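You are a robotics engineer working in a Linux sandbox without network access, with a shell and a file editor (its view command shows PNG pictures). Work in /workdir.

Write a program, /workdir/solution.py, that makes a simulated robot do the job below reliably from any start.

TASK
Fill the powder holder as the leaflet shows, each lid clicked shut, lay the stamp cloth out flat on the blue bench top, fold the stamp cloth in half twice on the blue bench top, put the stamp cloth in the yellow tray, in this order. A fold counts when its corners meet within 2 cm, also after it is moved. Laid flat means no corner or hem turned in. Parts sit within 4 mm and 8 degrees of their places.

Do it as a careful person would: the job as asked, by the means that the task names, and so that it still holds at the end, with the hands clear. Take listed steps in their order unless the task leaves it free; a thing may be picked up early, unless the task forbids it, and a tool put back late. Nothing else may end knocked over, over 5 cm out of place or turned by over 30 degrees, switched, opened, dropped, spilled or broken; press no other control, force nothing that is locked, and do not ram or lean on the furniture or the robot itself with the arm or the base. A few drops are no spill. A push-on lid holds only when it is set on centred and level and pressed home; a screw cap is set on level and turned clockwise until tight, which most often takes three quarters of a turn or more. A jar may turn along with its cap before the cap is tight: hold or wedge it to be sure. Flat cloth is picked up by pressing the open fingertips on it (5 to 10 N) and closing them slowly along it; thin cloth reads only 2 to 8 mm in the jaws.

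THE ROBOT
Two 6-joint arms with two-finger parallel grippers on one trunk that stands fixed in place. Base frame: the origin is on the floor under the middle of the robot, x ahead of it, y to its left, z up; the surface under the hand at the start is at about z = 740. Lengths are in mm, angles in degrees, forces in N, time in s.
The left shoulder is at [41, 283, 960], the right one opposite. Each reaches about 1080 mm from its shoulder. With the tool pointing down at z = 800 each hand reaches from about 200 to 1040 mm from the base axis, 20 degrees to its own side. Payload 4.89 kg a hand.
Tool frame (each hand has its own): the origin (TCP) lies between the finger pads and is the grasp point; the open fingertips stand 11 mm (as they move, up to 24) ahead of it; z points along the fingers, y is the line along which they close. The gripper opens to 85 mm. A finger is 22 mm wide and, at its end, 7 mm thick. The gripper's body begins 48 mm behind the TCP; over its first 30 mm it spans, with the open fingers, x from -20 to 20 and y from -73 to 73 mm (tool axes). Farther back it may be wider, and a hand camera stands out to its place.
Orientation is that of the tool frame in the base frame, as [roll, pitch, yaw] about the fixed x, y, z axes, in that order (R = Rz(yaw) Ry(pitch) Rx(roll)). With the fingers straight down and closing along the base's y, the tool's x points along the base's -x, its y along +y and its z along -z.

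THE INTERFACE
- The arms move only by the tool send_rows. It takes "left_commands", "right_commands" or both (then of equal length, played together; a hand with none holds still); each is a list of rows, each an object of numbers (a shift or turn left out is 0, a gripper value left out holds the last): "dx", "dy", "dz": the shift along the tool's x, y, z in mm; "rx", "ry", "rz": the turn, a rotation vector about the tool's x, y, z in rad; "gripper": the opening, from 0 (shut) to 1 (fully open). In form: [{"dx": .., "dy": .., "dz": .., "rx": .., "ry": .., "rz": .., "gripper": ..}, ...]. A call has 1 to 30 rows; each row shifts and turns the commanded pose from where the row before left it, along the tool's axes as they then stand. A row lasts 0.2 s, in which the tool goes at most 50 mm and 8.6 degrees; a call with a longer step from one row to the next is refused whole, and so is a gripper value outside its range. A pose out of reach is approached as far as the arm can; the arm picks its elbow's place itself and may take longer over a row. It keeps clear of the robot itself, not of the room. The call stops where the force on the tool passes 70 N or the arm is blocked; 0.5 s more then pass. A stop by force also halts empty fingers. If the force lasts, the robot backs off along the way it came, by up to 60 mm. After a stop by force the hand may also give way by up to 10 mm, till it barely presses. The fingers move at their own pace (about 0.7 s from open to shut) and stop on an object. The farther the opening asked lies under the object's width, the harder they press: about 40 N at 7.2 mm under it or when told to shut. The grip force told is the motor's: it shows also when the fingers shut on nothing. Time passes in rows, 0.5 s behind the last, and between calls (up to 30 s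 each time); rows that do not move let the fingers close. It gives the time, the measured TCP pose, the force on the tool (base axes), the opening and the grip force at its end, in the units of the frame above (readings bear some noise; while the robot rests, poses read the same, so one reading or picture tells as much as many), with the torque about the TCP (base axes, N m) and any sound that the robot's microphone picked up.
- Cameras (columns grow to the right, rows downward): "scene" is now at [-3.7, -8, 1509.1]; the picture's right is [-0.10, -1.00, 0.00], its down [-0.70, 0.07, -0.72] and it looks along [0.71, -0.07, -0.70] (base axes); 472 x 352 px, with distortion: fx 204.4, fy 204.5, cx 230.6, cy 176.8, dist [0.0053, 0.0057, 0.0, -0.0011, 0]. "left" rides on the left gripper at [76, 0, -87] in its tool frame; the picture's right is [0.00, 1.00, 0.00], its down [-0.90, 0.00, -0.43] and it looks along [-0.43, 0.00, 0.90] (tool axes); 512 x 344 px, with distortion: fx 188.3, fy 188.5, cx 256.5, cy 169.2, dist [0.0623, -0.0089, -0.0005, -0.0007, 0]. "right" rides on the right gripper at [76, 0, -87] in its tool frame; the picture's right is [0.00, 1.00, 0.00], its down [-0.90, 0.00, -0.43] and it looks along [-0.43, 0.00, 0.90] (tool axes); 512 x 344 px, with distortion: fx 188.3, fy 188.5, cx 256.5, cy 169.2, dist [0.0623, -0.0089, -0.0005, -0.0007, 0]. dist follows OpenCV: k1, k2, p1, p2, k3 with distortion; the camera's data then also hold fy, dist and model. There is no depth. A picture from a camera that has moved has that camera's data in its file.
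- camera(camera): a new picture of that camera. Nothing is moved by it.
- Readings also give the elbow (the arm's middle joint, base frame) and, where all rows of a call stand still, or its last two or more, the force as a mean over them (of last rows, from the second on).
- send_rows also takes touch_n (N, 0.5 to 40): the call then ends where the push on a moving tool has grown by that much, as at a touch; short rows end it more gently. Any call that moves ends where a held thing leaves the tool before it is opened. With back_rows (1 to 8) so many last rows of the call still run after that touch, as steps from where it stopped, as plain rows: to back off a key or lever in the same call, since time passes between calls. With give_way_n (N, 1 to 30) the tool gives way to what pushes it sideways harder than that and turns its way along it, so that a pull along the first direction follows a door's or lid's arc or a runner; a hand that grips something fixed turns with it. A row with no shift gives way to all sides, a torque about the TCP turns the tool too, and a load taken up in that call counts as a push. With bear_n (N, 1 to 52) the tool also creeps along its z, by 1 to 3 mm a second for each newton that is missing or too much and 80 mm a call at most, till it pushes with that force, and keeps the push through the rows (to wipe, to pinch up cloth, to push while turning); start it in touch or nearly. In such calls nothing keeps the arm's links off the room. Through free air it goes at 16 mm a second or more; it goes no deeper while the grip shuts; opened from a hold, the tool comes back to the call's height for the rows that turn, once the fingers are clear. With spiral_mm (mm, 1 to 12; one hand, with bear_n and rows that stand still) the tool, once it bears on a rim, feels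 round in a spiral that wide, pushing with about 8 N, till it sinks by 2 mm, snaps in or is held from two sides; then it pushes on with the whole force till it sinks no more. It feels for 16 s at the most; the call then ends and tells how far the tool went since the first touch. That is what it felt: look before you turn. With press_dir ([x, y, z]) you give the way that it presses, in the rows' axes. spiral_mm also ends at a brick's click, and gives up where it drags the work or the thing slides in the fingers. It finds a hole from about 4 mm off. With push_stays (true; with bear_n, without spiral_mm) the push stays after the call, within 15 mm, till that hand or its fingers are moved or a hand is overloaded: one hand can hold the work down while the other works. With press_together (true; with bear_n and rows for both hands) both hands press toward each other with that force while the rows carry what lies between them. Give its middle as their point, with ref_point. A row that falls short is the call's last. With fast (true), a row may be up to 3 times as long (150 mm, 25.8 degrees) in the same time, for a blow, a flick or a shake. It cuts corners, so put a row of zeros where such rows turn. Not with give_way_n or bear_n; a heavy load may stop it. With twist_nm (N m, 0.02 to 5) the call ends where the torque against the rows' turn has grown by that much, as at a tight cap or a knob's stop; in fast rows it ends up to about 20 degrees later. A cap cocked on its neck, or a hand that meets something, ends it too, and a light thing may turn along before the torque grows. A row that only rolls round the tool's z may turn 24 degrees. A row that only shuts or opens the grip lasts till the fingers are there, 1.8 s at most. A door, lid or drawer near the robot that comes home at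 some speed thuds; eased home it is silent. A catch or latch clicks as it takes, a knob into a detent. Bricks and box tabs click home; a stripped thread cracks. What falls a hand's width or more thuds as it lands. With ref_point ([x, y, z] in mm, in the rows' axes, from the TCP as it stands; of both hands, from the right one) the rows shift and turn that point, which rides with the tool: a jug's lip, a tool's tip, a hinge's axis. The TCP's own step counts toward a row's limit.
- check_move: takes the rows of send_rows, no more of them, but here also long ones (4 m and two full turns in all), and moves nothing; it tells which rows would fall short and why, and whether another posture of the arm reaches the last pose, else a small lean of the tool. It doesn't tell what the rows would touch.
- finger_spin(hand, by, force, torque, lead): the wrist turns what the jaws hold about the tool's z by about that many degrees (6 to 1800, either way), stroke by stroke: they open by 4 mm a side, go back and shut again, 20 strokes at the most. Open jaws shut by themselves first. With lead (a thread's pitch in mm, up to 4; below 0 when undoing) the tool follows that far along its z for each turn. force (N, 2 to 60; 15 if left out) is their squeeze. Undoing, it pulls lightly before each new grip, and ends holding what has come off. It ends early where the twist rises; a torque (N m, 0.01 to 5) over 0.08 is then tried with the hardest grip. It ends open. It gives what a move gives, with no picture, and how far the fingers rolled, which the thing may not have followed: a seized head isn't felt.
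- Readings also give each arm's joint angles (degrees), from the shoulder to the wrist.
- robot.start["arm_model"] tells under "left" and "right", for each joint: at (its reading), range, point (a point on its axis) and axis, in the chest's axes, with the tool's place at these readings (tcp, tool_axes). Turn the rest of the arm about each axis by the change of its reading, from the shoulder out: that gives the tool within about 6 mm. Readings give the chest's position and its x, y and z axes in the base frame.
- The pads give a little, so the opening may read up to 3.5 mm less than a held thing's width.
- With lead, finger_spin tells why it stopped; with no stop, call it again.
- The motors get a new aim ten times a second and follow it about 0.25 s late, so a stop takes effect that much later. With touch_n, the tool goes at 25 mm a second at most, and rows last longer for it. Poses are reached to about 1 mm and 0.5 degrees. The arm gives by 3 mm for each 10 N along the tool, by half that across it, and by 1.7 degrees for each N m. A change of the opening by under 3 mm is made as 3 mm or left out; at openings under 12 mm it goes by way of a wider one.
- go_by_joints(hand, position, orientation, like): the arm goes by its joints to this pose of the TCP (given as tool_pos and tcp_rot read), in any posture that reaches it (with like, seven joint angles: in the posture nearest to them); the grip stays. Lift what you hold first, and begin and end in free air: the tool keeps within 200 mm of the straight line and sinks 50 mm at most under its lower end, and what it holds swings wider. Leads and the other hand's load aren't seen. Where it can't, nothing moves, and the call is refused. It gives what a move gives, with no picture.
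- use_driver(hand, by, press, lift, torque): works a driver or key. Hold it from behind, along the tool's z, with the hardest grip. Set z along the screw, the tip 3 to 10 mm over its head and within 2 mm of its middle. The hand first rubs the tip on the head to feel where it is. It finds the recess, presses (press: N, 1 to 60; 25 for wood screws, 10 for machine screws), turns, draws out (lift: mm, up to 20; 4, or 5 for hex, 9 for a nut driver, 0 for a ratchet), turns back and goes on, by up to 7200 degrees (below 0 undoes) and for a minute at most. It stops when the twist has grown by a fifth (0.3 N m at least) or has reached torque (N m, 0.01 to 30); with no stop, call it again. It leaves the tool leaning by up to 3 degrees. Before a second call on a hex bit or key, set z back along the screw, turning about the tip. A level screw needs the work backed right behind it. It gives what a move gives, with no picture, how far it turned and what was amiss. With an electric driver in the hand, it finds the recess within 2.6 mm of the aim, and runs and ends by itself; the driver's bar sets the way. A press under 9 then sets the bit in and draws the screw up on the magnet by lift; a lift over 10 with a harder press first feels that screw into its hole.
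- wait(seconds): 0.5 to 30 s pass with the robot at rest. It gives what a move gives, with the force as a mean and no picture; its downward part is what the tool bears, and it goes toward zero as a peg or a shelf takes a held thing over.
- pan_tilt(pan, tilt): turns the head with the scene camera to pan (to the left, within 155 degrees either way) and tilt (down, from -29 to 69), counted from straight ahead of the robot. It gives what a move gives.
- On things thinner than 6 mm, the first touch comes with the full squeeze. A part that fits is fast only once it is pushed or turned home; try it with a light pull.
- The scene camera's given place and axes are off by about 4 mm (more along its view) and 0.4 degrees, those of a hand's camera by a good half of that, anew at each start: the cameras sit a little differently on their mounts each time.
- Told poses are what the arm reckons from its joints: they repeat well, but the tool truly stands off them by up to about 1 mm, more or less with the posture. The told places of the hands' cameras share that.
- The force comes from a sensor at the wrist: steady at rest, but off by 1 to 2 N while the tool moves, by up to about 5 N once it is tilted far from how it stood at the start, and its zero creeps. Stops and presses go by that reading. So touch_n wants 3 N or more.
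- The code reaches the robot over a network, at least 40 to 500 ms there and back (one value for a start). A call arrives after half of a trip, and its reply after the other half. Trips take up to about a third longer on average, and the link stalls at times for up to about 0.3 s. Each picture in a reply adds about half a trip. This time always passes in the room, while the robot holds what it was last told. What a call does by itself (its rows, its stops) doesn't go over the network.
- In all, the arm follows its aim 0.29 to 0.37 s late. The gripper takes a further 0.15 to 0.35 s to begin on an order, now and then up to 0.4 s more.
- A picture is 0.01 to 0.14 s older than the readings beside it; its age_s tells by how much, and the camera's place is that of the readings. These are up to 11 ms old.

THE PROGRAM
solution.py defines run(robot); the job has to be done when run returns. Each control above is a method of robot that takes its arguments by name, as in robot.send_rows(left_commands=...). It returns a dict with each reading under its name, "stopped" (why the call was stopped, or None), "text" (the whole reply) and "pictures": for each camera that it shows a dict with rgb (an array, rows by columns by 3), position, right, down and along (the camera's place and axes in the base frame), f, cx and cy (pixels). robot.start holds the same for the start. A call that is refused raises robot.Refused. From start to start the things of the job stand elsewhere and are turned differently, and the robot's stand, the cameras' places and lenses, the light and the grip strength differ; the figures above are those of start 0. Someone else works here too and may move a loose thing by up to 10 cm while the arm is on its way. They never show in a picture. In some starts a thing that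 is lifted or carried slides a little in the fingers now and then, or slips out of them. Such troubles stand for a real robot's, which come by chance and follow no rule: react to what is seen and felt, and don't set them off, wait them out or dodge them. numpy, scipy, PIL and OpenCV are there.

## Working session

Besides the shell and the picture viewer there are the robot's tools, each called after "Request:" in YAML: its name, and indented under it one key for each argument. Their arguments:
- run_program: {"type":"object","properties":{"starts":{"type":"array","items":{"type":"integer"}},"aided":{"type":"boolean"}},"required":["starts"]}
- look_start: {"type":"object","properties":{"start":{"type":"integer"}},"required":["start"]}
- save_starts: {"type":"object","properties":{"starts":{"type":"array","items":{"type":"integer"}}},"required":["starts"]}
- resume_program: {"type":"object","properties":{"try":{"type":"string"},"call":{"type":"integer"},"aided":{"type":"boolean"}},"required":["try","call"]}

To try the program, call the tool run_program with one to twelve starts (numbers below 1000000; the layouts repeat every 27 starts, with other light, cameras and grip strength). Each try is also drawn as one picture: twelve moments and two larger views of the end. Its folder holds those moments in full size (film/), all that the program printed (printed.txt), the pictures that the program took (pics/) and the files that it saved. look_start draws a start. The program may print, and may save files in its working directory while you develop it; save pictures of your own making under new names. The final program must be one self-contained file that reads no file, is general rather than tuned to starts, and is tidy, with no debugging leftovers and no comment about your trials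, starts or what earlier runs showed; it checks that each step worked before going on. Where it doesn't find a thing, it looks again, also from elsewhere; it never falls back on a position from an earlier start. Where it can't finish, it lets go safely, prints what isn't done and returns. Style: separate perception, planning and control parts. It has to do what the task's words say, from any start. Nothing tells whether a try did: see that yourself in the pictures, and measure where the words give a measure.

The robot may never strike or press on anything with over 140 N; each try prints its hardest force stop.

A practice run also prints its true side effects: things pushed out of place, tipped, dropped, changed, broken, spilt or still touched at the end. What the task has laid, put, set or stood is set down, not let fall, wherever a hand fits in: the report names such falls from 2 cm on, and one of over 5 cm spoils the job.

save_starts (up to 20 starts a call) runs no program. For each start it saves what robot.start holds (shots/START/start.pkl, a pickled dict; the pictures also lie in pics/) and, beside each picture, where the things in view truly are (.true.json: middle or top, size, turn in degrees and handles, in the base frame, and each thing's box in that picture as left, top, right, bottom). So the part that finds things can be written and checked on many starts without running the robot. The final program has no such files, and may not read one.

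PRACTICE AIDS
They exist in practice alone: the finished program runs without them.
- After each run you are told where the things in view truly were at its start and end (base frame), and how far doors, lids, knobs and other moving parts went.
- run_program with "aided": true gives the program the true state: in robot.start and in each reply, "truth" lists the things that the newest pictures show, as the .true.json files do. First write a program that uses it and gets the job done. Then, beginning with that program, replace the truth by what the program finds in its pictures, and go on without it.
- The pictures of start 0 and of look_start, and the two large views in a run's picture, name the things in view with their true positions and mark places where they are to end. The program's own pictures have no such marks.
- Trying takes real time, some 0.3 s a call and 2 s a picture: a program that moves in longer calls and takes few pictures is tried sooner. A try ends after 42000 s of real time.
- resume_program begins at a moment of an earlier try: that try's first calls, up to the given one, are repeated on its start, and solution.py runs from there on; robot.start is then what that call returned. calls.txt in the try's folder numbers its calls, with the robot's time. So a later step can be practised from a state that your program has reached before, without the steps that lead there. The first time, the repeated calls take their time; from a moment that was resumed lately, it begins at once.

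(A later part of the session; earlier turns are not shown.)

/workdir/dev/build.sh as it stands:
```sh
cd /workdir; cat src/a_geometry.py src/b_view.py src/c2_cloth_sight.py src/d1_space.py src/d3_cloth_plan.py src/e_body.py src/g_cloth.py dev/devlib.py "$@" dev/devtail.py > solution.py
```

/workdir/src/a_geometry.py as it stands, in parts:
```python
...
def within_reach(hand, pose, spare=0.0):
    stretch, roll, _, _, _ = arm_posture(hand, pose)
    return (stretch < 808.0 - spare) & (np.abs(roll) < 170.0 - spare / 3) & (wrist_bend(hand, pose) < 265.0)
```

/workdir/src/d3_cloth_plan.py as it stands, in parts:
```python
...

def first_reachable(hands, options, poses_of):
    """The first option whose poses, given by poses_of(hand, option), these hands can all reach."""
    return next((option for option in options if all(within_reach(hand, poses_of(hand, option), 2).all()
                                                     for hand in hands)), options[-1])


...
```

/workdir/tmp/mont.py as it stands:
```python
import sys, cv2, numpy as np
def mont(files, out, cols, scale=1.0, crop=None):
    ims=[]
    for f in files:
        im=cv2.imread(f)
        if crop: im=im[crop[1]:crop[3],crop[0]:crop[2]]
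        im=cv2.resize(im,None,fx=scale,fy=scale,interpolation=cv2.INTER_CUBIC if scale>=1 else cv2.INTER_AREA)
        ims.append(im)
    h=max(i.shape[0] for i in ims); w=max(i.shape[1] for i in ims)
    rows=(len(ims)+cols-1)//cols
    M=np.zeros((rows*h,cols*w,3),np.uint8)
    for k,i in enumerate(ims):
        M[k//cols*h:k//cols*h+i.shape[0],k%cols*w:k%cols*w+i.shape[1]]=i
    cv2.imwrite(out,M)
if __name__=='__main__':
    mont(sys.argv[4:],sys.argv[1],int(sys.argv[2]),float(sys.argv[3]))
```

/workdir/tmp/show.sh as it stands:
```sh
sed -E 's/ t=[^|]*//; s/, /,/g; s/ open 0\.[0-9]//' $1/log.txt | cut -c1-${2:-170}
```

```bash
cd /workdir && python3 - <<'E'
p='src/d3_cloth_plan.py'; s=open(p).read()
s=s.replace('''    """The first option whose poses, given by poses_of(hand, option), these hands can all reach."""
    return next((option for option in options if all(within_reach(hand, poses_of(hand, option), 2).all()
                                                     for hand in hands)), options[-1])
''','''    """The first option whose poses, given by poses_of(hand, option), these hands can all reach."""
    return next((option for option in options if all(within_reach(hand, poses_of(hand, option), spare).all()
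                                                     for hand in hands)), options[-1])
''').replace('def first_reachable(hands, options, poses_of):','def first_reachable(hands, options, poses_of, spare=20.0):')
open(p,'w').write(s)
E
bash dev/build.sh dev/e10.py; python3 dev/mock3.py 300 12000 | grep -v "open 0"| cut -c1-200;  python3 dev/mock3.py 313 120 | head -5
```

```text
calls 85 clock 183.9
      seen 0.372 [196, 60, 241, 228] gap 38 e -6.1 t 2
trail 164 -> 258 245.0 [1.2, 1.2]
lay_by_pinch True
      seen 0.896 [266, 241, 266, 241] gap 2 e -6.1 t 32
shove [-165.7, -132.0] 90
      seen 0.903 [266, 243, 267, 242] gap 2 e -6.1 t 43
take 58 [1.2, 1.2] [0, 0]
trail 205 -> 292 298.0 [1.2, 1.2]
lay_by_hem True
      seen 1.008 [298, 242, 298, 242] gap 2 e -6.1 t 70
FLAT
shove [-46.0, 0.0] 0
      seen 1.012 [299, 242, 299, 242] gap 2 e -6.1 t 80
take 58 [1.2, 1.2] [0, 0]
      seen 0.509 [242, 150, 242, 151] gap 2 e -6.1 t 98
FOLD1
shove [-224.4, -121.0] 90
      seen 0.509 [241, 151, 242, 151] gap 3 e -6.1 t 109
shove [-7.8, 6.9] 0
      seen 0.511 [243, 151, 243, 149] gap 4 e -6.1 t 119
take 65 [1.2, 1.2] [0, 0]
      seen 0.257 [153, 120, 151, 121] gap 2 e -6.1 t 137
FOLD2
shove [-239.8, 0.3] -180
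      seen 0.256 [152, 120, 152, 120] gap 2 e -6.1 t 152
shove [-12.8, 0.4] 0
      seen 0.257 [152, 122, 152, 121] gap 2 e -6.1 t 161
take 65 [1.2] [0]
      seen 0.260 [152, 123, 152, 123] gap 3 e -6.1 t 184
STOWED
END real 5.9

calls 85 clock 183.50000000000003
n 0.4 top 784.0 sides [240, 288, 240, 294]
      seen 0.260 [152, 123, 152, 123] gap 3 e -6.1 t 184
STOWED
END real 4.2
```

Request:
run_program:
  starts: [297,300,313,314,319,320,324,327,340,341,346,347]
  aided: true

```text
start 297: the program ran to its end; ended at 76 s after 37 calls; force stops 0; side effects: none; picture: runs/015_start297/film.png
truly, at the start (base frame, mm): powder holder middle [955.0, -74.0, 749.0], turned -79.0 degrees; champagne powder jar middle [674.0, 254.0, 757.0], turned 85.0 degrees; white powder jar middle [888.0, 189.0, 757.0], turned -171.0 degrees; teal powder jar middle [818.0, 186.0, 757.0], turned -174.0 degrees; ruby powder jar middle [852.0, 288.0, 757.0], turned -60.0 degrees; anti static dabber middle [742.0, 183.0, 776.0], turned -162.0 degrees; powder brush middle [639.0, 392.0, 776.0], turned 37.0 degrees; gold jar lid middle [897.0, 397.0, 746.0], turned -177.0 degrees; white jar lid middle [772.0, 82.0, 746.0], turned 94.0 degrees; teal jar lid middle [707.0, 441.0, 746.0], turned -73.0 degrees; red jar lid middle [770.0, 259.0, 746.0], turned 154.0 degrees; stamp cloth middle [747.0, -94.0, 753.0], its own corners [[764.0, -11.0, 741.0], [824.0, -54.0, 741.0], [821.0, -214.0, 741.0], [594.0, -141.0, 741.0]], 45% lying open; blue bench top top [869.0, -75.0, 740.0], turned -90.0 degrees; cloth tray top [895.0, -431.0, 744.0], turned -95.0 degrees; powder leaflet middle [1039.0, 320.0, 873.0], turned -90.0 degrees; yellow tray middle [895.0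, -431.0, 751.0], turned -95.0 degrees
truly, at the end (base frame, mm): powder holder middle [955.0, -74.0, 749.0], turned -79.0 degrees; champagne powder jar middle [674.0, 254.0, 757.0], turned 85.0 degrees; white powder jar middle [888.0, 189.0, 757.0], turned -171.0 degrees; teal powder jar middle [818.0, 186.0, 757.0], turned -174.0 degrees; ruby powder jar middle [852.0, 288.0, 757.0], turned -60.0 degrees; anti static dabber middle [742.0, 183.0, 776.0], turned -162.0 degrees; powder brush middle [639.0, 392.0, 776.0], turned 37.0 degrees; gold jar lid middle [897.0, 397.0, 746.0], turned -177.0 degrees; white jar lid middle [772.0, 82.0, 746.0], turned 94.0 degrees; teal jar lid middle [707.0, 441.0, 746.0], turned -73.0 degrees; red jar lid middle [770.0, 259.0, 746.0], turned 154.0 degrees; stamp cloth middle [664.0, -102.0, 733.0], its own corners [[783.0, 4.0, 741.0], [788.0, -128.0, 741.0], [599.0, -255.0, 700.0], [594.0, -20.0, 640.0]], 56% lying open; blue bench top top [869.0, -75.0, 740.0], turned -90.0 degrees; cloth tray top [895.0, -431.0, 744.0], turned -95.0 degrees

start 300: the program ran to its end; ended at 74 s after 37 calls; force stops 0; side effects: none; picture: runs/015_start300/film.png
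truly, at the start (base frame, mm): powder holder middle [988.0, -119.0, 749.0], turned -109.0 degrees; champagne powder jar middle [879.0, 239.0, 757.0], turned 128.0 degrees; white powder jar middle [758.0, 338.0, 757.0], turned -137.0 degrees; teal powder jar middle [647.0, 134.0, 757.0], turned 59.0 degrees; ruby powder jar middle [745.0, 462.0, 757.0], turned 150.0 degrees; anti static dabber middle [818.0, 246.0, 776.0], turned -10.0 degrees; powder brush middle [890.0, 327.0, 776.0], turned -151.0 degrees; gold jar lid middle [666.0, 384.0, 746.0], turned -114.0 degrees; white jar lid middle [777.0, 105.0, 746.0], turned 163.0 degrees; teal jar lid middle [674.0, 243.0, 746.0], turned 117.0 degrees; red jar lid middle [746.0, 202.0, 746.0], turned -180.0 degrees; stamp cloth middle [724.0, -159.0, 755.0], its own corners [[732.0, -82.0, 742.0], [814.0, -104.0, 741.0], [791.0, -271.0, 746.0], [588.0, -231.0, 756.0]], 38% lying open; blue bench top top [869.0, -75.0, 740.0], turned -90.0 degrees; cloth tray top [786.0, -443.0, 744.0], turned -94.0 degrees; yellow tray middle [786.0, -443.0, 751.0], turned -94.0 degrees
truly, at the end (base frame, mm): powder holder middle [988.0, -119.0, 749.0], turned -109.0 degrees; champagne powder jar middle [879.0, 239.0, 757.0], turned 128.0 degrees; white powder jar middle [758.0, 338.0, 757.0], turned -137.0 degrees; teal powder jar middle [647.0, 134.0, 757.0], turned 59.0 degrees; ruby powder jar middle [745.0, 462.0, 757.0], turned 150.0 degrees; anti static dabber middle [818.0, 246.0, 776.0], turned -10.0 degrees; powder brush middle [890.0, 327.0, 776.0], turned -151.0 degrees; gold jar lid middle [666.0, 384.0, 746.0], turned -114.0 degrees; white jar lid middle [777.0, 105.0, 746.0], turned 163.0 degrees; teal jar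 lid middle [674.0, 243.0, 746.0], turned 117.0 degrees; red jar lid middle [746.0, 202.0, 746.0], turned -180.0 degrees; stamp cloth middle [668.0, -123.0, 729.0], its own corners [[596.0, -238.0, 654.0], [606.0, -2.0, 675.0], [806.0, -6.0, 741.0], [798.0, -244.0, 741.0]], 73% lying open; blue bench top top [869.0, -75.0, 740.0], turned -90.0 degrees; cloth tray top [786.0, -443.0, 744.0], turned -94.0 degrees; yellow tray middle [786.0, -443.0, 751.0], turned -94.0 degrees; powder leaflet middle [1036.0, 312.0, 873.0], turned -89.0 degrees

start 313: the program ran to its end; ended at 77 s after 37 calls; force stops 0; side effects: none; picture: runs/015_start313/film.png
truly, at the start (base frame, mm): powder holder middle [959.0, -36.0, 749.0], turned -94.0 degrees; champagne powder jar middle [797.0, 99.0, 757.0], turned -18.0 degrees; white powder jar middle [706.0, 279.0, 757.0], turned -80.0 degrees; teal powder jar middle [749.0, 187.0, 757.0], turned 169.0 degrees; anti static dabber middle [792.0, 344.0, 776.0], turned -93.0 degrees; powder brush middle [714.0, 111.0, 776.0], turned -127.0 degrees; gold jar lid middle [668.0, 350.0, 746.0], turned -112.0 degrees; white jar lid middle [676.0, 510.0, 746.0], turned -15.0 degrees; teal jar lid middle [789.0, 443.0, 746.0], turned -43.0 degrees; red jar lid middle [871.0, 304.0, 746.0], turned -9.0 degrees; stamp cloth middle [760.0, -99.0, 754.0], its own corners [[783.0, -14.0, 741.0], [835.0, -70.0, 741.0], [795.0, -224.0, 741.0], [619.0, -151.0, 741.0]], 37% lying open; blue bench top top [869.0, -25.0, 740.0], turned -90.0 degrees; cloth tray top [773.0, -371.0, 744.0], turned -93.0 degrees; yellow tray middle [773.0, -371.0, 751.0], turned -93.0 degrees
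truly, at the end (base frame, mm): powder holder middle [959.0, -36.0, 749.0], turned -94.0 degrees; champagne powder jar middle [797.0, 99.0, 757.0], turned -18.0 degrees; white powder jar middle [706.0, 279.0, 757.0], turned -80.0 degrees; teal powder jar middle [749.0, 187.0, 757.0], turned 169.0 degrees; ruby powder jar middle [815.0, 516.0, 757.0], turned 72.0 degrees; anti static dabber middle [792.0, 344.0, 776.0], turned -93.0 degrees; powder brush middle [714.0, 111.0, 776.0], turned -127.0 degrees; gold jar lid middle [668.0, 350.0, 746.0], turned -112.0 degrees; white jar lid middle [676.0, 510.0, 746.0], turned -15.0 degrees; teal jar lid middle [789.0, 443.0, 746.0], turned -43.0 degrees; red jar lid middle [871.0, 304.0, 746.0], turned -9.0 degrees; stamp cloth middle [668.0, -101.0, 729.0], its own corners [[591.0, -190.0, 639.0], [592.0, 41.0, 686.0], [820.0, -5.0, 752.0], [776.0, -244.0, 741.0]], 73% lying open; blue bench top top [869.0, -25.0, 740.0], turned -90.0 degrees; cloth tray top [773.0, -371.0, 744.0], turned -93.0 degrees; yellow tray middle [773.0, -371.0, 751.0], turned -93.0 degrees; powder leaflet middle [1039.0, 370.0, 873.0], turned -90.0 degrees

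start 314: the program ran to its end; ended at 72 s after 37 calls; force stops 0; side effects: none; picture: runs/015_start314/film.png
truly, at the start (base frame, mm): powder holder middle [993.0, -62.0, 749.0], turned 61.0 degrees; champagne powder jar middle [747.0, 310.0, 757.0], turned 110.0 degrees; white powder jar middle [675.0, 140.0, 757.0], turned -94.0 degrees; teal powder jar middle [739.0, 511.0, 757.0], turned -129.0 degrees; ruby powder jar middle [842.0, 147.0, 757.0], turned 71.0 degrees; anti static dabber middle [706.0, 208.0, 776.0], turned 11.0 degrees; powder brush middle [847.0, 228.0, 776.0], turned -121.0 degrees; gold jar lid middle [648.0, 401.0, 746.0], turned 68.0 degrees; white jar lid middle [772.0, 131.0, 746.0], turned -94.0 degrees; teal jar lid middle [829.0, 288.0, 746.0], turned 6.0 degrees; red jar lid middle [773.0, 393.0, 746.0], turned -56.0 degrees; stamp cloth middle [748.0, -60.0, 756.0], its own corners [[760.0, 9.0, 743.0], [822.0, -28.0, 741.0], [801.0, -187.0, 752.0], [634.0, -83.0, 741.0]], 34% lying open; blue bench top top [869.0, -25.0, 740.0], turned -90.0 degrees; cloth tray top [781.0, -378.0, 744.0], turned -125.0 degrees; yellow tray middle [781.0, -378.0, 751.0], turned -125.0 degrees
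truly, at the end (base frame, mm): powder holder middle [993.0, -62.0, 749.0], turned 61.0 degrees; champagne powder jar middle [747.0, 310.0, 757.0], turned 110.0 degrees; white powder jar middle [675.0, 140.0, 757.0], turned -94.0 degrees; teal powder jar middle [739.0, 511.0, 757.0], turned -129.0 degrees; ruby powder jar middle [842.0, 147.0, 757.0], turned 71.0 degrees; anti static dabber middle [706.0, 208.0, 776.0], turned 11.0 degrees; powder brush middle [847.0, 228.0, 776.0], turned -121.0 degrees; gold jar lid middle [648.0, 401.0, 746.0], turned 68.0 degrees; white jar lid middle [772.0, 131.0, 746.0], turned -94.0 degrees; teal jar lid middle [829.0, 288.0, 746.0], turned 6.0 degrees; red jar lid middle [773.0, 393.0, 746.0], turned -56.0 degrees; stamp cloth middle [663.0, -41.0, 730.0], its own corners [[769.0, 100.0, 741.0], [798.0, -69.0, 741.0], [591.0, -202.0, 701.0], [591.0, 33.0, 632.0]], 62% lying open; blue bench top top [869.0, -25.0, 740.0], turned -90.0 degrees; cloth tray top [781.0, -378.0, 744.0], turned -125.0 degrees; powder leaflet middle [1041.0, 361.0, 873.0], turned -90.0 degrees

start 319: the program ran to its end; ended at 81 s after 37 calls; force stops 0; side effects: none; picture: runs/015_start319/film.png
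truly, at the start (base frame, mm): powder holder middle [960.0, -123.0, 749.0], turned -73.0 degrees; champagne powder jar middle [799.0, 81.0, 757.0], turned -115.0 degrees; white powder jar middle [633.0, 256.0, 757.0], turned 107.0 degrees; teal powder jar middle [879.0, 335.0, 757.0], turned -155.0 degrees; ruby powder jar middle [724.0, 138.0, 757.0], turned -43.0 degrees; anti static dabber middle [749.0, 494.0, 776.0], turned -18.0 degrees; powder brush middle [757.0, 321.0, 776.0], turned 156.0 degrees; gold jar lid middle [685.0, 386.0, 746.0], turned -19.0 degrees; white jar lid middle [741.0, 218.0, 746.0], turned -142.0 degrees; teal jar lid middle [825.0, 411.0, 746.0], turned 56.0 degrees; red jar lid middle [877.0, 127.0, 746.0], turned 56.0 degrees; stamp cloth middle [748.0, -110.0, 756.0], its own corners [[760.0, -41.0, 743.0], [822.0, -78.0, 741.0], [801.0, -237.0, 752.0], [634.0, -133.0, 741.0]], 34% lying open; blue bench top top [869.0, -75.0, 740.0], turned -90.0 degrees; cloth tray top [772.0, -431.0, 744.0], turned -79.0 degrees; yellow tray middle [772.0, -431.0, 751.0], turned -79.0 degrees
truly, at the end (base frame, mm): powder holder middle [960.0, -123.0, 749.0], turned -73.0 degrees; champagne powder jar middle [799.0, 81.0, 757.0], turned -115.0 degrees; white powder jar middle [633.0, 256.0, 757.0], turned 107.0 degrees; teal powder jar middle [879.0, 335.0, 757.0], turned -155.0 degrees; ruby powder jar middle [724.0, 138.0, 757.0], turned -43.0 degrees; anti static dabber middle [749.0, 494.0, 776.0], turned -18.0 degrees; powder brush middle [757.0, 321.0, 776.0], turned 156.0 degrees; gold jar lid middle [685.0, 386.0, 746.0], turned -19.0 degrees; white jar lid middle [741.0, 218.0, 746.0], turned -142.0 degrees; teal jar lid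 middle [825.0, 411.0, 746.0], turned 56.0 degrees; red jar lid middle [877.0, 127.0, 746.0], turned 56.0 degrees; stamp cloth middle [658.0, -160.0, 734.0], its own corners [[753.0, -254.0, 742.0], [596.0, -179.0, 670.0], [577.0, -12.0, 708.0], [795.0, -59.0, 741.0]], 65% lying open; blue bench top top [869.0, -75.0, 740.0], turned -90.0 degrees; cloth tray top [772.0, -431.0, 744.0], turned -79.0 degrees; yellow tray middle [772.0, -431.0, 751.0], turned -79.0 degrees; powder leaflet middle [1039.0, 320.0, 873.0], turned -90.0 degrees

start 320: the program ran to its end; ended at 83 s after 37 calls; force stops 0; side effects: none; picture: runs/015_start320/film.png
truly, at the start (base frame, mm): powder holder middle [975.0, -129.0, 749.0], turned -63.0 degrees; champagne powder jar middle [887.0, 130.0, 757.0], turned 68.0 degrees; white powder jar middle [761.0, 356.0, 757.0], turned -19.0 degrees; teal powder jar middle [782.0, 82.0, 757.0], turned -136.0 degrees; ruby powder jar middle [755.0, 479.0, 757.0], turned 40.0 degrees; anti static dabber middle [726.0, 187.0, 776.0], turned 9.0 degrees; powder brush middle [877.0, 223.0, 776.0], turned 72.0 degrees; gold jar lid middle [873.0, 318.0, 746.0], turned 2.0 degrees; white jar lid middle [692.0, 274.0, 746.0], turned 52.0 degrees; teal jar lid middle [673.0, 104.0, 746.0], turned -99.0 degrees; red jar lid middle [800.0, 169.0, 746.0], turned -47.0 degrees; stamp cloth middle [748.0, -110.0, 756.0], its own corners [[760.0, -41.0, 743.0], [822.0, -78.0, 741.0], [801.0, -237.0, 752.0], [634.0, -133.0, 741.0]], 34% lying open; blue bench top top [869.0, -75.0, 740.0], turned -90.0 degrees; cloth tray top [908.0, -429.0, 744.0], turned -87.0 degrees; powder leaflet middle [1039.0, 320.0, 873.0], turned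 -90.0 degrees
truly, at the end (base frame, mm): powder holder middle [975.0, -129.0, 749.0], turned -63.0 degrees; champagne powder jar middle [887.0, 130.0, 757.0], turned 68.0 degrees; white powder jar middle [761.0, 356.0, 757.0], turned -19.0 degrees; teal powder jar middle [782.0, 82.0, 757.0], turned -136.0 degrees; ruby powder jar middle [755.0, 479.0, 757.0], turned 40.0 degrees; anti static dabber middle [726.0, 187.0, 776.0], turned 9.0 degrees; powder brush middle [877.0, 223.0, 776.0], turned 72.0 degrees; gold jar lid middle [873.0, 318.0, 746.0], turned 2.0 degrees; white jar lid middle [692.0, 274.0, 746.0], turned 52.0 degrees; teal jar lid middle [673.0, 104.0, 746.0], turned -99.0 degrees; red jar lid middle [800.0, 169.0, 746.0], turned -47.0 degrees; stamp cloth middle [636.0, -140.0, 730.0], its own corners [[639.0, -315.0, 746.0], [613.0, -203.0, 654.0], [585.0, 37.0, 727.0], [796.0, -78.0, 741.0]], 64% lying open; blue bench top top [869.0, -75.0, 740.0], turned -90.0 degrees; cloth tray top [908.0, -429.0, 744.0], turned -87.0 degrees; powder leaflet middle [1039.0, 320.0, 873.0], turned -90.0 degrees

start 324: the program ran to its end; ended at 82 s after 37 calls; force stops 0; side effects: none; picture: runs/015_start324/film.png
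truly, at the start (base frame, mm): powder holder middle [955.0, -74.0, 749.0], turned -79.0 degrees; champagne powder jar middle [674.0, 254.0, 757.0], turned 85.0 degrees; white powder jar middle [888.0, 189.0, 757.0], turned -171.0 degrees; teal powder jar middle [818.0, 186.0, 757.0], turned -174.0 degrees; ruby powder jar middle [852.0, 288.0, 757.0], turned -60.0 degrees; anti static dabber middle [742.0, 183.0, 776.0], turned -162.0 degrees; powder brush middle [639.0, 392.0, 776.0], turned 37.0 degrees; gold jar lid middle [897.0, 397.0, 746.0], turned -177.0 degrees; white jar lid middle [772.0, 82.0, 746.0], turned 94.0 degrees; teal jar lid middle [707.0, 441.0, 746.0], turned -73.0 degrees; red jar lid middle [770.0, 259.0, 746.0], turned 154.0 degrees; stamp cloth middle [747.0, -94.0, 753.0], its own corners [[764.0, -11.0, 741.0], [824.0, -54.0, 741.0], [821.0, -214.0, 741.0], [594.0, -141.0, 741.0]], 45% lying open; blue bench top top [869.0, -75.0, 740.0], turned -90.0 degrees; cloth tray top [895.0, -431.0, 744.0], turned -95.0 degrees; powder leaflet middle [1039.0, 320.0, 873.0], turned -90.0 degrees; yellow tray middle [895.0, -431.0, 751.0], turned -95.0 degrees
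truly, at the end (base frame, mm): powder holder middle [955.0, -74.0, 749.0], turned -79.0 degrees; champagne powder jar middle [674.0, 254.0, 757.0], turned 85.0 degrees; white powder jar middle [888.0, 189.0, 757.0], turned -171.0 degrees; teal powder jar middle [818.0, 186.0, 757.0], turned -174.0 degrees; ruby powder jar middle [852.0, 288.0, 757.0], turned -60.0 degrees; anti static dabber middle [742.0, 183.0, 776.0], turned -162.0 degrees; powder brush middle [639.0, 392.0, 776.0], turned 37.0 degrees; gold jar lid middle [897.0, 397.0, 746.0], turned -177.0 degrees; white jar lid middle [772.0, 82.0, 746.0], turned 94.0 degrees; teal jar lid middle [707.0, 441.0, 746.0], turned -73.0 degrees; red jar lid middle [770.0, 259.0, 746.0], turned 154.0 degrees; stamp cloth middle [658.0, -92.0, 730.0], its own corners [[773.0, 37.0, 741.0], [779.0, -116.0, 747.0], [594.0, -254.0, 699.0], [592.0, -17.0, 633.0]], 57% lying open; blue bench top top [869.0, -75.0, 740.0], turned -90.0 degrees; cloth tray top [895.0, -431.0, 744.0], turned -95.0 degrees; powder leaflet middle [1039.0, 320.0, 873.0], turned -90.0 degrees

start 327: the program ran to its end; ended at 76 s after 37 calls; force stops 0; side effects: none; picture: runs/015_start327/film.png
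truly, at the start (base frame, mm): powder holder middle [988.0, -119.0, 749.0], turned -109.0 degrees; champagne powder jar middle [879.0, 239.0, 757.0], turned 128.0 degrees; white powder jar middle [758.0, 338.0, 757.0], turned -137.0 degrees; teal powder jar middle [647.0, 134.0, 757.0], turned 59.0 degrees; ruby powder jar middle [745.0, 462.0, 757.0], turned 150.0 degrees; anti static dabber middle [818.0, 246.0, 776.0], turned -10.0 degrees; powder brush middle [890.0, 327.0, 776.0], turned -151.0 degrees; gold jar lid middle [666.0, 384.0, 746.0], turned -114.0 degrees; white jar lid middle [777.0, 105.0, 746.0], turned 163.0 degrees; teal jar lid middle [674.0, 243.0, 746.0], turned 117.0 degrees; red jar lid middle [746.0, 202.0, 746.0], turned -180.0 degrees; stamp cloth middle [724.0, -159.0, 755.0], its own corners [[732.0, -82.0, 742.0], [814.0, -104.0, 741.0], [791.0, -271.0, 746.0], [588.0, -231.0, 756.0]], 38% lying open; blue bench top top [869.0, -75.0, 740.0], turned -90.0 degrees; cloth tray top [786.0, -443.0, 744.0], turned -94.0 degrees; yellow tray middle [786.0, -443.0, 751.0], turned -94.0 degrees; powder leaflet middle [1036.0, 312.0, 873.0], turned -89.0 degrees
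truly, at the end (base frame, mm): powder holder middle [988.0, -119.0, 749.0], turned -109.0 degrees; champagne powder jar middle [879.0, 239.0, 757.0], turned 128.0 degrees; white powder jar middle [758.0, 338.0, 757.0], turned -137.0 degrees; teal powder jar middle [647.0, 134.0, 757.0], turned 59.0 degrees; ruby powder jar middle [745.0, 462.0, 757.0], turned 150.0 degrees; anti static dabber middle [818.0, 246.0, 776.0], turned -10.0 degrees; powder brush middle [890.0, 327.0, 776.0], turned -151.0 degrees; gold jar lid middle [666.0, 384.0, 746.0], turned -114.0 degrees; white jar lid middle [777.0, 105.0, 746.0], turned 163.0 degrees; teal jar lid middle [674.0, 243.0, 746.0], turned 117.0 degrees; red jar lid middle [746.0, 202.0, 746.0], turned -180.0 degrees; stamp cloth middle [661.0, -96.0, 729.0], its own corners [[735.0, 77.0, 741.0], [822.0, -147.0, 742.0], [587.0, -273.0, 723.0], [598.0, -48.0, 624.0]], 72% lying open; blue bench top top [869.0, -75.0, 740.0], turned -90.0 degrees; cloth tray top [786.0, -443.0, 744.0], turned -94.0 degrees; powder leaflet middle [1036.0, 312.0, 873.0], turned -89.0 degrees

start 340: the program ran to its end; ended at 86 s after 37 calls; force stops 0; side effects: none; picture: runs/015_start340/film.png
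truly, at the start (base frame, mm): powder holder middle [959.0, -36.0, 749.0], turned -94.0 degrees; champagne powder jar middle [797.0, 99.0, 757.0], turned -18.0 degrees; white powder jar middle [706.0, 279.0, 757.0], turned -80.0 degrees; teal powder jar middle [749.0, 187.0, 757.0], turned 169.0 degrees; ruby powder jar middle [815.0, 516.0, 757.0], turned 72.0 degrees; anti static dabber middle [792.0, 344.0, 776.0], turned -93.0 degrees; powder brush middle [714.0, 111.0, 776.0], turned -127.0 degrees; gold jar lid middle [668.0, 350.0, 746.0], turned -112.0 degrees; white jar lid middle [676.0, 510.0, 746.0], turned -15.0 degrees; teal jar lid middle [789.0, 443.0, 746.0], turned -43.0 degrees; red jar lid middle [871.0, 304.0, 746.0], turned -9.0 degrees; stamp cloth middle [760.0, -99.0, 754.0], its own corners [[783.0, -14.0, 741.0], [835.0, -70.0, 741.0], [795.0, -224.0, 741.0], [619.0, -151.0, 741.0]], 37% lying open; blue bench top top [869.0, -25.0, 740.0], turned -90.0 degrees; cloth tray top [773.0, -371.0, 744.0], turned -93.0 degrees; yellow tray middle [773.0, -371.0, 751.0], turned -93.0 degrees
truly, at the end (base frame, mm): powder holder middle [959.0, -36.0, 749.0], turned -94.0 degrees; champagne powder jar middle [797.0, 99.0, 757.0], turned -18.0 degrees; white powder jar middle [706.0, 279.0, 757.0], turned -80.0 degrees; teal powder jar middle [749.0, 187.0, 757.0], turned 169.0 degrees; ruby powder jar middle [815.0, 516.0, 757.0], turned 72.0 degrees; anti static dabber middle [792.0, 344.0, 776.0], turned -93.0 degrees; powder brush middle [714.0, 111.0, 776.0], turned -127.0 degrees; gold jar lid middle [668.0, 350.0, 746.0], turned -112.0 degrees; white jar lid middle [676.0, 510.0, 746.0], turned -15.0 degrees; teal jar lid middle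 [789.0, 443.0, 746.0], turned -43.0 degrees; red jar lid middle [871.0, 304.0, 746.0], turned -9.0 degrees; stamp cloth middle [650.0, -121.0, 741.0], its own corners [[638.0, -280.0, 742.0], [588.0, -131.0, 698.0], [577.0, 25.0, 716.0], [800.0, -45.0, 741.0]], 62% lying open; blue bench top top [869.0, -25.0, 740.0], turned -90.0 degrees; cloth tray top [773.0, -371.0, 744.0], turned -93.0 degrees; yellow tray middle [773.0, -371.0, 751.0], turned -93.0 degrees; powder leaflet middle [1039.0, 370.0, 873.0], turned -90.0 degrees

start 341: the program ran to its end; ended at 81 s after 37 calls; force stops 0; side effects: none; picture: runs/015_start341/film.png
truly, at the start (base frame, mm): powder holder middle [993.0, -62.0, 749.0], turned 61.0 degrees; champagne powder jar middle [747.0, 310.0, 757.0], turned 110.0 degrees; white powder jar middle [675.0, 140.0, 757.0], turned -94.0 degrees; teal powder jar middle [739.0, 511.0, 757.0], turned -129.0 degrees; ruby powder jar middle [842.0, 147.0, 757.0], turned 71.0 degrees; anti static dabber middle [706.0, 208.0, 776.0], turned 11.0 degrees; powder brush middle [847.0, 228.0, 776.0], turned -121.0 degrees; gold jar lid middle [648.0, 401.0, 746.0], turned 68.0 degrees; white jar lid middle [772.0, 131.0, 746.0], turned -94.0 degrees; teal jar lid middle [829.0, 288.0, 746.0], turned 6.0 degrees; red jar lid middle [773.0, 393.0, 746.0], turned -56.0 degrees; stamp cloth middle [748.0, -60.0, 756.0], its own corners [[760.0, 9.0, 743.0], [822.0, -28.0, 741.0], [801.0, -187.0, 752.0], [634.0, -83.0, 741.0]], 34% lying open; blue bench top top [869.0, -25.0, 740.0], turned -90.0 degrees; cloth tray top [781.0, -378.0, 744.0], turned -125.0 degrees; yellow tray middle [781.0, -378.0, 751.0], turned -125.0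 degrees
truly, at the end (base frame, mm): powder holder middle [993.0, -62.0, 749.0], turned 61.0 degrees; champagne powder jar middle [747.0, 310.0, 757.0], turned 110.0 degrees; white powder jar middle [675.0, 140.0, 757.0], turned -94.0 degrees; teal powder jar middle [739.0, 511.0, 757.0], turned -129.0 degrees; ruby powder jar middle [842.0, 147.0, 757.0], turned 71.0 degrees; anti static dabber middle [706.0, 208.0, 776.0], turned 11.0 degrees; powder brush middle [847.0, 228.0, 776.0], turned -121.0 degrees; gold jar lid middle [648.0, 401.0, 746.0], turned 68.0 degrees; white jar lid middle [772.0, 131.0, 746.0], turned -94.0 degrees; teal jar lid middle [829.0, 288.0, 746.0], turned 6.0 degrees; red jar lid middle [773.0, 393.0, 746.0], turned -56.0 degrees; stamp cloth middle [619.0, -73.0, 703.0], its own corners [[567.0, -154.0, 668.0], [599.0, -105.0, 552.0], [589.0, 103.0, 737.0], [771.0, -59.0, 741.0]], 45% lying open; blue bench top top [869.0, -25.0, 740.0], turned -90.0 degrees; cloth tray top [781.0, -378.0, 744.0], turned -125.0 degrees; powder leaflet middle [1041.0, 361.0, 873.0], turned -90.0 degrees

start 346: the program ran to its end; ended at 72 s after 37 calls; force stops 0; side effects: none; picture: runs/015_start346/film.png
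truly, at the start (base frame, mm): powder holder middle [960.0, -123.0, 749.0], turned -73.0 degrees; champagne powder jar middle [799.0, 81.0, 757.0], turned -115.0 degrees; white powder jar middle [633.0, 256.0, 757.0], turned 107.0 degrees; teal powder jar middle [879.0, 335.0, 757.0], turned -155.0 degrees; ruby powder jar middle [724.0, 138.0, 757.0], turned -43.0 degrees; anti static dabber middle [749.0, 494.0, 776.0], turned -18.0 degrees; powder brush middle [757.0, 321.0, 776.0], turned 156.0 degrees; gold jar lid middle [685.0, 386.0, 746.0], turned -19.0 degrees; white jar lid middle [741.0, 218.0, 746.0], turned -142.0 degrees; teal jar lid middle [825.0, 411.0, 746.0], turned 56.0 degrees; red jar lid middle [877.0, 127.0, 746.0], turned 56.0 degrees; stamp cloth middle [748.0, -110.0, 756.0], its own corners [[760.0, -41.0, 743.0], [822.0, -78.0, 741.0], [801.0, -237.0, 752.0], [634.0, -133.0, 741.0]], 34% lying open; blue bench top top [869.0, -75.0, 740.0], turned -90.0 degrees; cloth tray top [772.0, -431.0, 744.0], turned -79.0 degrees
truly, at the end (base frame, mm): powder holder middle [960.0, -123.0, 749.0], turned -73.0 degrees; champagne powder jar middle [799.0, 81.0, 757.0], turned -115.0 degrees; white powder jar middle [633.0, 256.0, 757.0], turned 107.0 degrees; teal powder jar middle [879.0, 335.0, 757.0], turned -155.0 degrees; ruby powder jar middle [724.0, 138.0, 757.0], turned -43.0 degrees; anti static dabber middle [749.0, 494.0, 776.0], turned -18.0 degrees; powder brush middle [757.0, 321.0, 776.0], turned 156.0 degrees; gold jar lid middle [685.0, 386.0, 746.0], turned -19.0 degrees; white jar lid middle [741.0, 218.0, 746.0], turned -142.0 degrees; teal jar lid middle [825.0, 411.0, 746.0], turned 56.0 degrees; red jar lid middle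 [877.0, 127.0, 746.0], turned 56.0 degrees; stamp cloth middle [668.0, -100.0, 732.0], its own corners [[713.0, 39.0, 741.0], [821.0, -154.0, 741.0], [589.0, -263.0, 711.0], [591.0, -30.0, 636.0]], 68% lying open; blue bench top top [869.0, -75.0, 740.0], turned -90.0 degrees; cloth tray top [772.0, -431.0, 744.0], turned -79.0 degrees; powder leaflet middle [1039.0, 320.0, 873.0], turned -90.0 degrees

start 347: the program ran to its end; ended at 72 s after 37 calls; force stops 0; side effects: none; picture: runs/015_start347/film.png
truly, at the start (base frame, mm): powder holder middle [975.0, -129.0, 749.0], turned -63.0 degrees; champagne powder jar middle [887.0, 130.0, 757.0], turned 68.0 degrees; white powder jar middle [761.0, 356.0, 757.0], turned -19.0 degrees; teal powder jar middle [782.0, 82.0, 757.0], turned -136.0 degrees; ruby powder jar middle [755.0, 479.0, 757.0], turned 40.0 degrees; anti static dabber middle [726.0, 187.0, 776.0], turned 9.0 degrees; powder brush middle [877.0, 223.0, 776.0], turned 72.0 degrees; gold jar lid middle [873.0, 318.0, 746.0], turned 2.0 degrees; white jar lid middle [692.0, 274.0, 746.0], turned 52.0 degrees; teal jar lid middle [673.0, 104.0, 746.0], turned -99.0 degrees; red jar lid middle [800.0, 169.0, 746.0], turned -47.0 degrees; stamp cloth middle [748.0, -110.0, 756.0], its own corners [[760.0, -41.0, 743.0], [822.0, -78.0, 741.0], [801.0, -237.0, 752.0], [634.0, -133.0, 741.0]], 34% lying open; blue bench top top [869.0, -75.0, 740.0], turned -90.0 degrees; cloth tray top [908.0, -429.0, 744.0], turned -87.0 degrees; yellow tray middle [908.0, -429.0, 751.0], turned -87.0 degrees
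truly, at the end (base frame, mm): powder holder middle [975.0, -129.0, 749.0], turned -63.0 degrees; champagne powder jar middle [887.0, 130.0, 757.0], turned 68.0 degrees; white powder jar middle [761.0, 356.0, 757.0], turned -19.0 degrees; teal powder jar middle [782.0, 82.0, 757.0], turned -136.0 degrees; ruby powder jar middle [755.0, 479.0, 757.0], turned 40.0 degrees; anti static dabber middle [726.0, 187.0, 776.0], turned 9.0 degrees; powder brush middle [877.0, 223.0, 776.0], turned 72.0 degrees; gold jar lid middle [873.0, 318.0, 746.0], turned 2.0 degrees; white jar lid middle [692.0, 274.0, 746.0], turned 52.0 degrees; teal jar lid middle [673.0, 104.0, 746.0], turned -99.0 degrees; red jar lid middle [800.0, 169.0, 746.0], turned -47.0 degrees; stamp cloth middle [659.0, -93.0, 731.0], its own corners [[690.0, 50.0, 742.0], [792.0, -118.0, 741.0], [586.0, -263.0, 714.0], [592.0, -34.0, 625.0]], 61% lying open; blue bench top top [869.0, -75.0, 740.0], turned -90.0 degrees; cloth tray top [908.0, -429.0, 744.0], turned -87.0 degrees; powder leaflet middle [1039.0, 320.0, 873.0], turned -90.0 degrees
```

```bash
cd /workdir
for s in 300 313 346; do bash tmp/show.sh runs/015_start$s 140 | grep -v "File\|Traceback"; done; python3 tmp/mont.py tmp/a.png 5 0.8 runs/015_start{300,313,346}/top_*.png
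```

```text
   00 [[732,-82,2],[814,-104,1],[791,-271,6],[588,-231,16]] top 784.0 sides [85,169,207,208]
      seen 0.382 [198,60,243,232] gap 38 e -6.3 t 2
   ! 24.9 ["stopped in row 10 (right hand): the force on the tool changed by as much as was asked; the commanded pose now lies on the row's 
trail 166 -> 220 245.0 [1.7,2.3]
lay_by_pinch True
   01 [[598,21,1],[823,-25,1],[843,-268,1],[607,-269,1]] top 757.0 sides [230,244,236,290]
      seen 0.946 [261,245,291,247] gap 15 e -5.9 t 40
shove [-157.4,-125.1] 97
   02 [[593,-230,-42],[603,-4,2],[843,10,1],[838,-230,1]] top 749.0 sides [230,240,240,249]
      seen 0.842 [260,239,242,240] gap 7 e -5.6 t 53
shove [-22.3,-10.0] -2
   03 [[592,-240,-61],[594,-9,-17],[825,-3,1],[822,-241,1]] top 749.0 sides [235,232,238,238]
      seen 0.793 [237,234,245,234] gap 8 e -6.4 t 64
shove [-22.5,2.7] -1
   04 [[596,-238,-86],[606,-2,-65],[806,-6,1],[798,-244,1]] top 748.0 sides [237,211,238,220]
      seen 0.714 [239,213,243,211] gap 7 e -6.1 t 74
    try: _run(robot)
         ~~~~^^^^^^^
    c = job.flatten(); log('FLAT')
    refusals = 0 if self.lay_by_hem(cloth,hems[0],refusals < 2) else refusals + 1
                    ~~~~~~~~~~~~~~~^^^^^^^^^^^^^^^^^^^^^^^^^^^^^^
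    r = f(self,*a,**k)
    cloth,ends = self.offer(cloth,ends)
                  ~~~~~~~~~~^^^^^^^^^^^^^
    raise Trouble('the cloth does not slide to the edge')
<run_path>.Trouble: the cloth does not slide to the edge

END real 445.5
   00 [[783,-14,1],[835,-70,1],[795,-224,1],[619,-151,1]] top 786.0 sides [76,159,191,214]
      seen 0.349 [194,46,222,213] gap 31 e 0.0 t 2
   ! 25.6 ["stopped in row 9 (right hand): the force on the tool changed by as much as was asked; the commanded pose now lies on the row's l
trail 147 -> 193 245.0 [2.3,2.3]
lay_by_pinch True
   01 [[611,62,1],[852,60,7],[863,-222,8],[619,-230,1]] open 1.0 top 749.0 sides [241,282,244,292]
      seen 0.948 [280,235,290,239] gap 10 e -3.0 t 42
shove [-165.8,-148.9] 90
   02 [[583,-143,-54],[675,49,5],[868,-4,7],[809,-242,1]] top 766.0 sides [221,200,245,253]
      seen 0.781 [242,198,260,248] gap 47 e -3.5 t 55
shove [-24.2,11.9] 1
   03 [[589,-151,-76],[608,71,6],[845,14,8],[796,-226,1]] top 761.0 sides [237,244,245,233]
      seen 0.777 [261,229,217,238] gap 28 e -3.3 t 66
shove [-25.4,-21.8] 0
   04 [[591,-190,-101],[592,41,-54],[820,-5,12],[776,-244,1]] top 752.0 sides [236,242,243,218]
      seen 0.694 [236,228,238,193] gap 7 e -4.0 t 77
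    try: _run(robot)
         ~~~~^^^^^^^
    c = job.flatten(); log('FLAT')
    refusals = 0 if self.lay_by_hem(cloth,hems[0],refusals < 2) else refusals + 1
                    ~~~~~~~~~~~~~~~^^^^^^^^^^^^^^^^^^^^^^^^^^^^^^
    r = f(self,*a,**k)
    cloth,ends = self.offer(cloth,ends)
                  ~~~~~~~~~~^^^^^^^^^^^^^
    raise Trouble('the cloth does not slide to the edge')
<run_path>.Trouble: the cloth does not slide to the edge

END real 471.6
   00 [[760,-41,3],[822,-78,1],[801,-237,12],[634,-133,1]] top 800.0 sides [72,161,197,156]
      seen 0.323 [213,134,69,207] gap 55 e -6.2 t 2
   ! 21.8 ["stopped in row 11 (left hand): the force on the tool changed by as much as was asked; the commanded pose now lies on the row's l
trail 158 -> 218 245.0 [2.0,2.4]
lay_by_pinch True
   01 [[622,-9,1],[825,-22,2],[851,-258,1],[605,-246,1]] top 770.0 sides [203,237,246,238]
      seen 0.835 [259,215,255,251] gap 11 e -6.3 t 38
shove [-162.5,126.7] -88
   02 [[729,27,2],[830,-117,1],[648,-275,1],[576,-52,-41]] top 778.0 sides [176,241,238,177]
      seen 0.694 [259,190,210,242] gap 43 e -6.7 t 51
shove [-24.4,-17.1] -1
   03 [[733,15,1],[824,-150,1],[598,-296,1],[589,-69,-81]] top 773.0 sides [188,269,242,186]
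      seen 0.722 [298,208,164,275] gap 22 e -7.0 t 62
shove [-25.9,31.0] 0
   04 [[713,39,1],[821,-154,1],[589,-263,-29],[591,-30,-104]] top 757.0 sides [221,258,245,175]
      seen 0.647 [259,219,147,254] gap 12 e -6.8 t 72
    try: _run(robot)
         ~~~~^^^^^^^
    c = job.flatten(); log('FLAT')
    refusals = 0 if self.lay_by_hem(cloth,hems[0],refusals < 2) else refusals + 1
                    ~~~~~~~~~~~~~~~^^^^^^^^^^^^^^^^^^^^^^^^^^^^^^
    r = f(self,*a,**k)
    cloth,ends = self.offer(cloth,ends)
                  ~~~~~~~~~~^^^^^^^^^^^^^
    raise Trouble('the cloth does not slide to the edge')
<run_path>.Trouble: the cloth does not slide to the edge

END real 418.4
```

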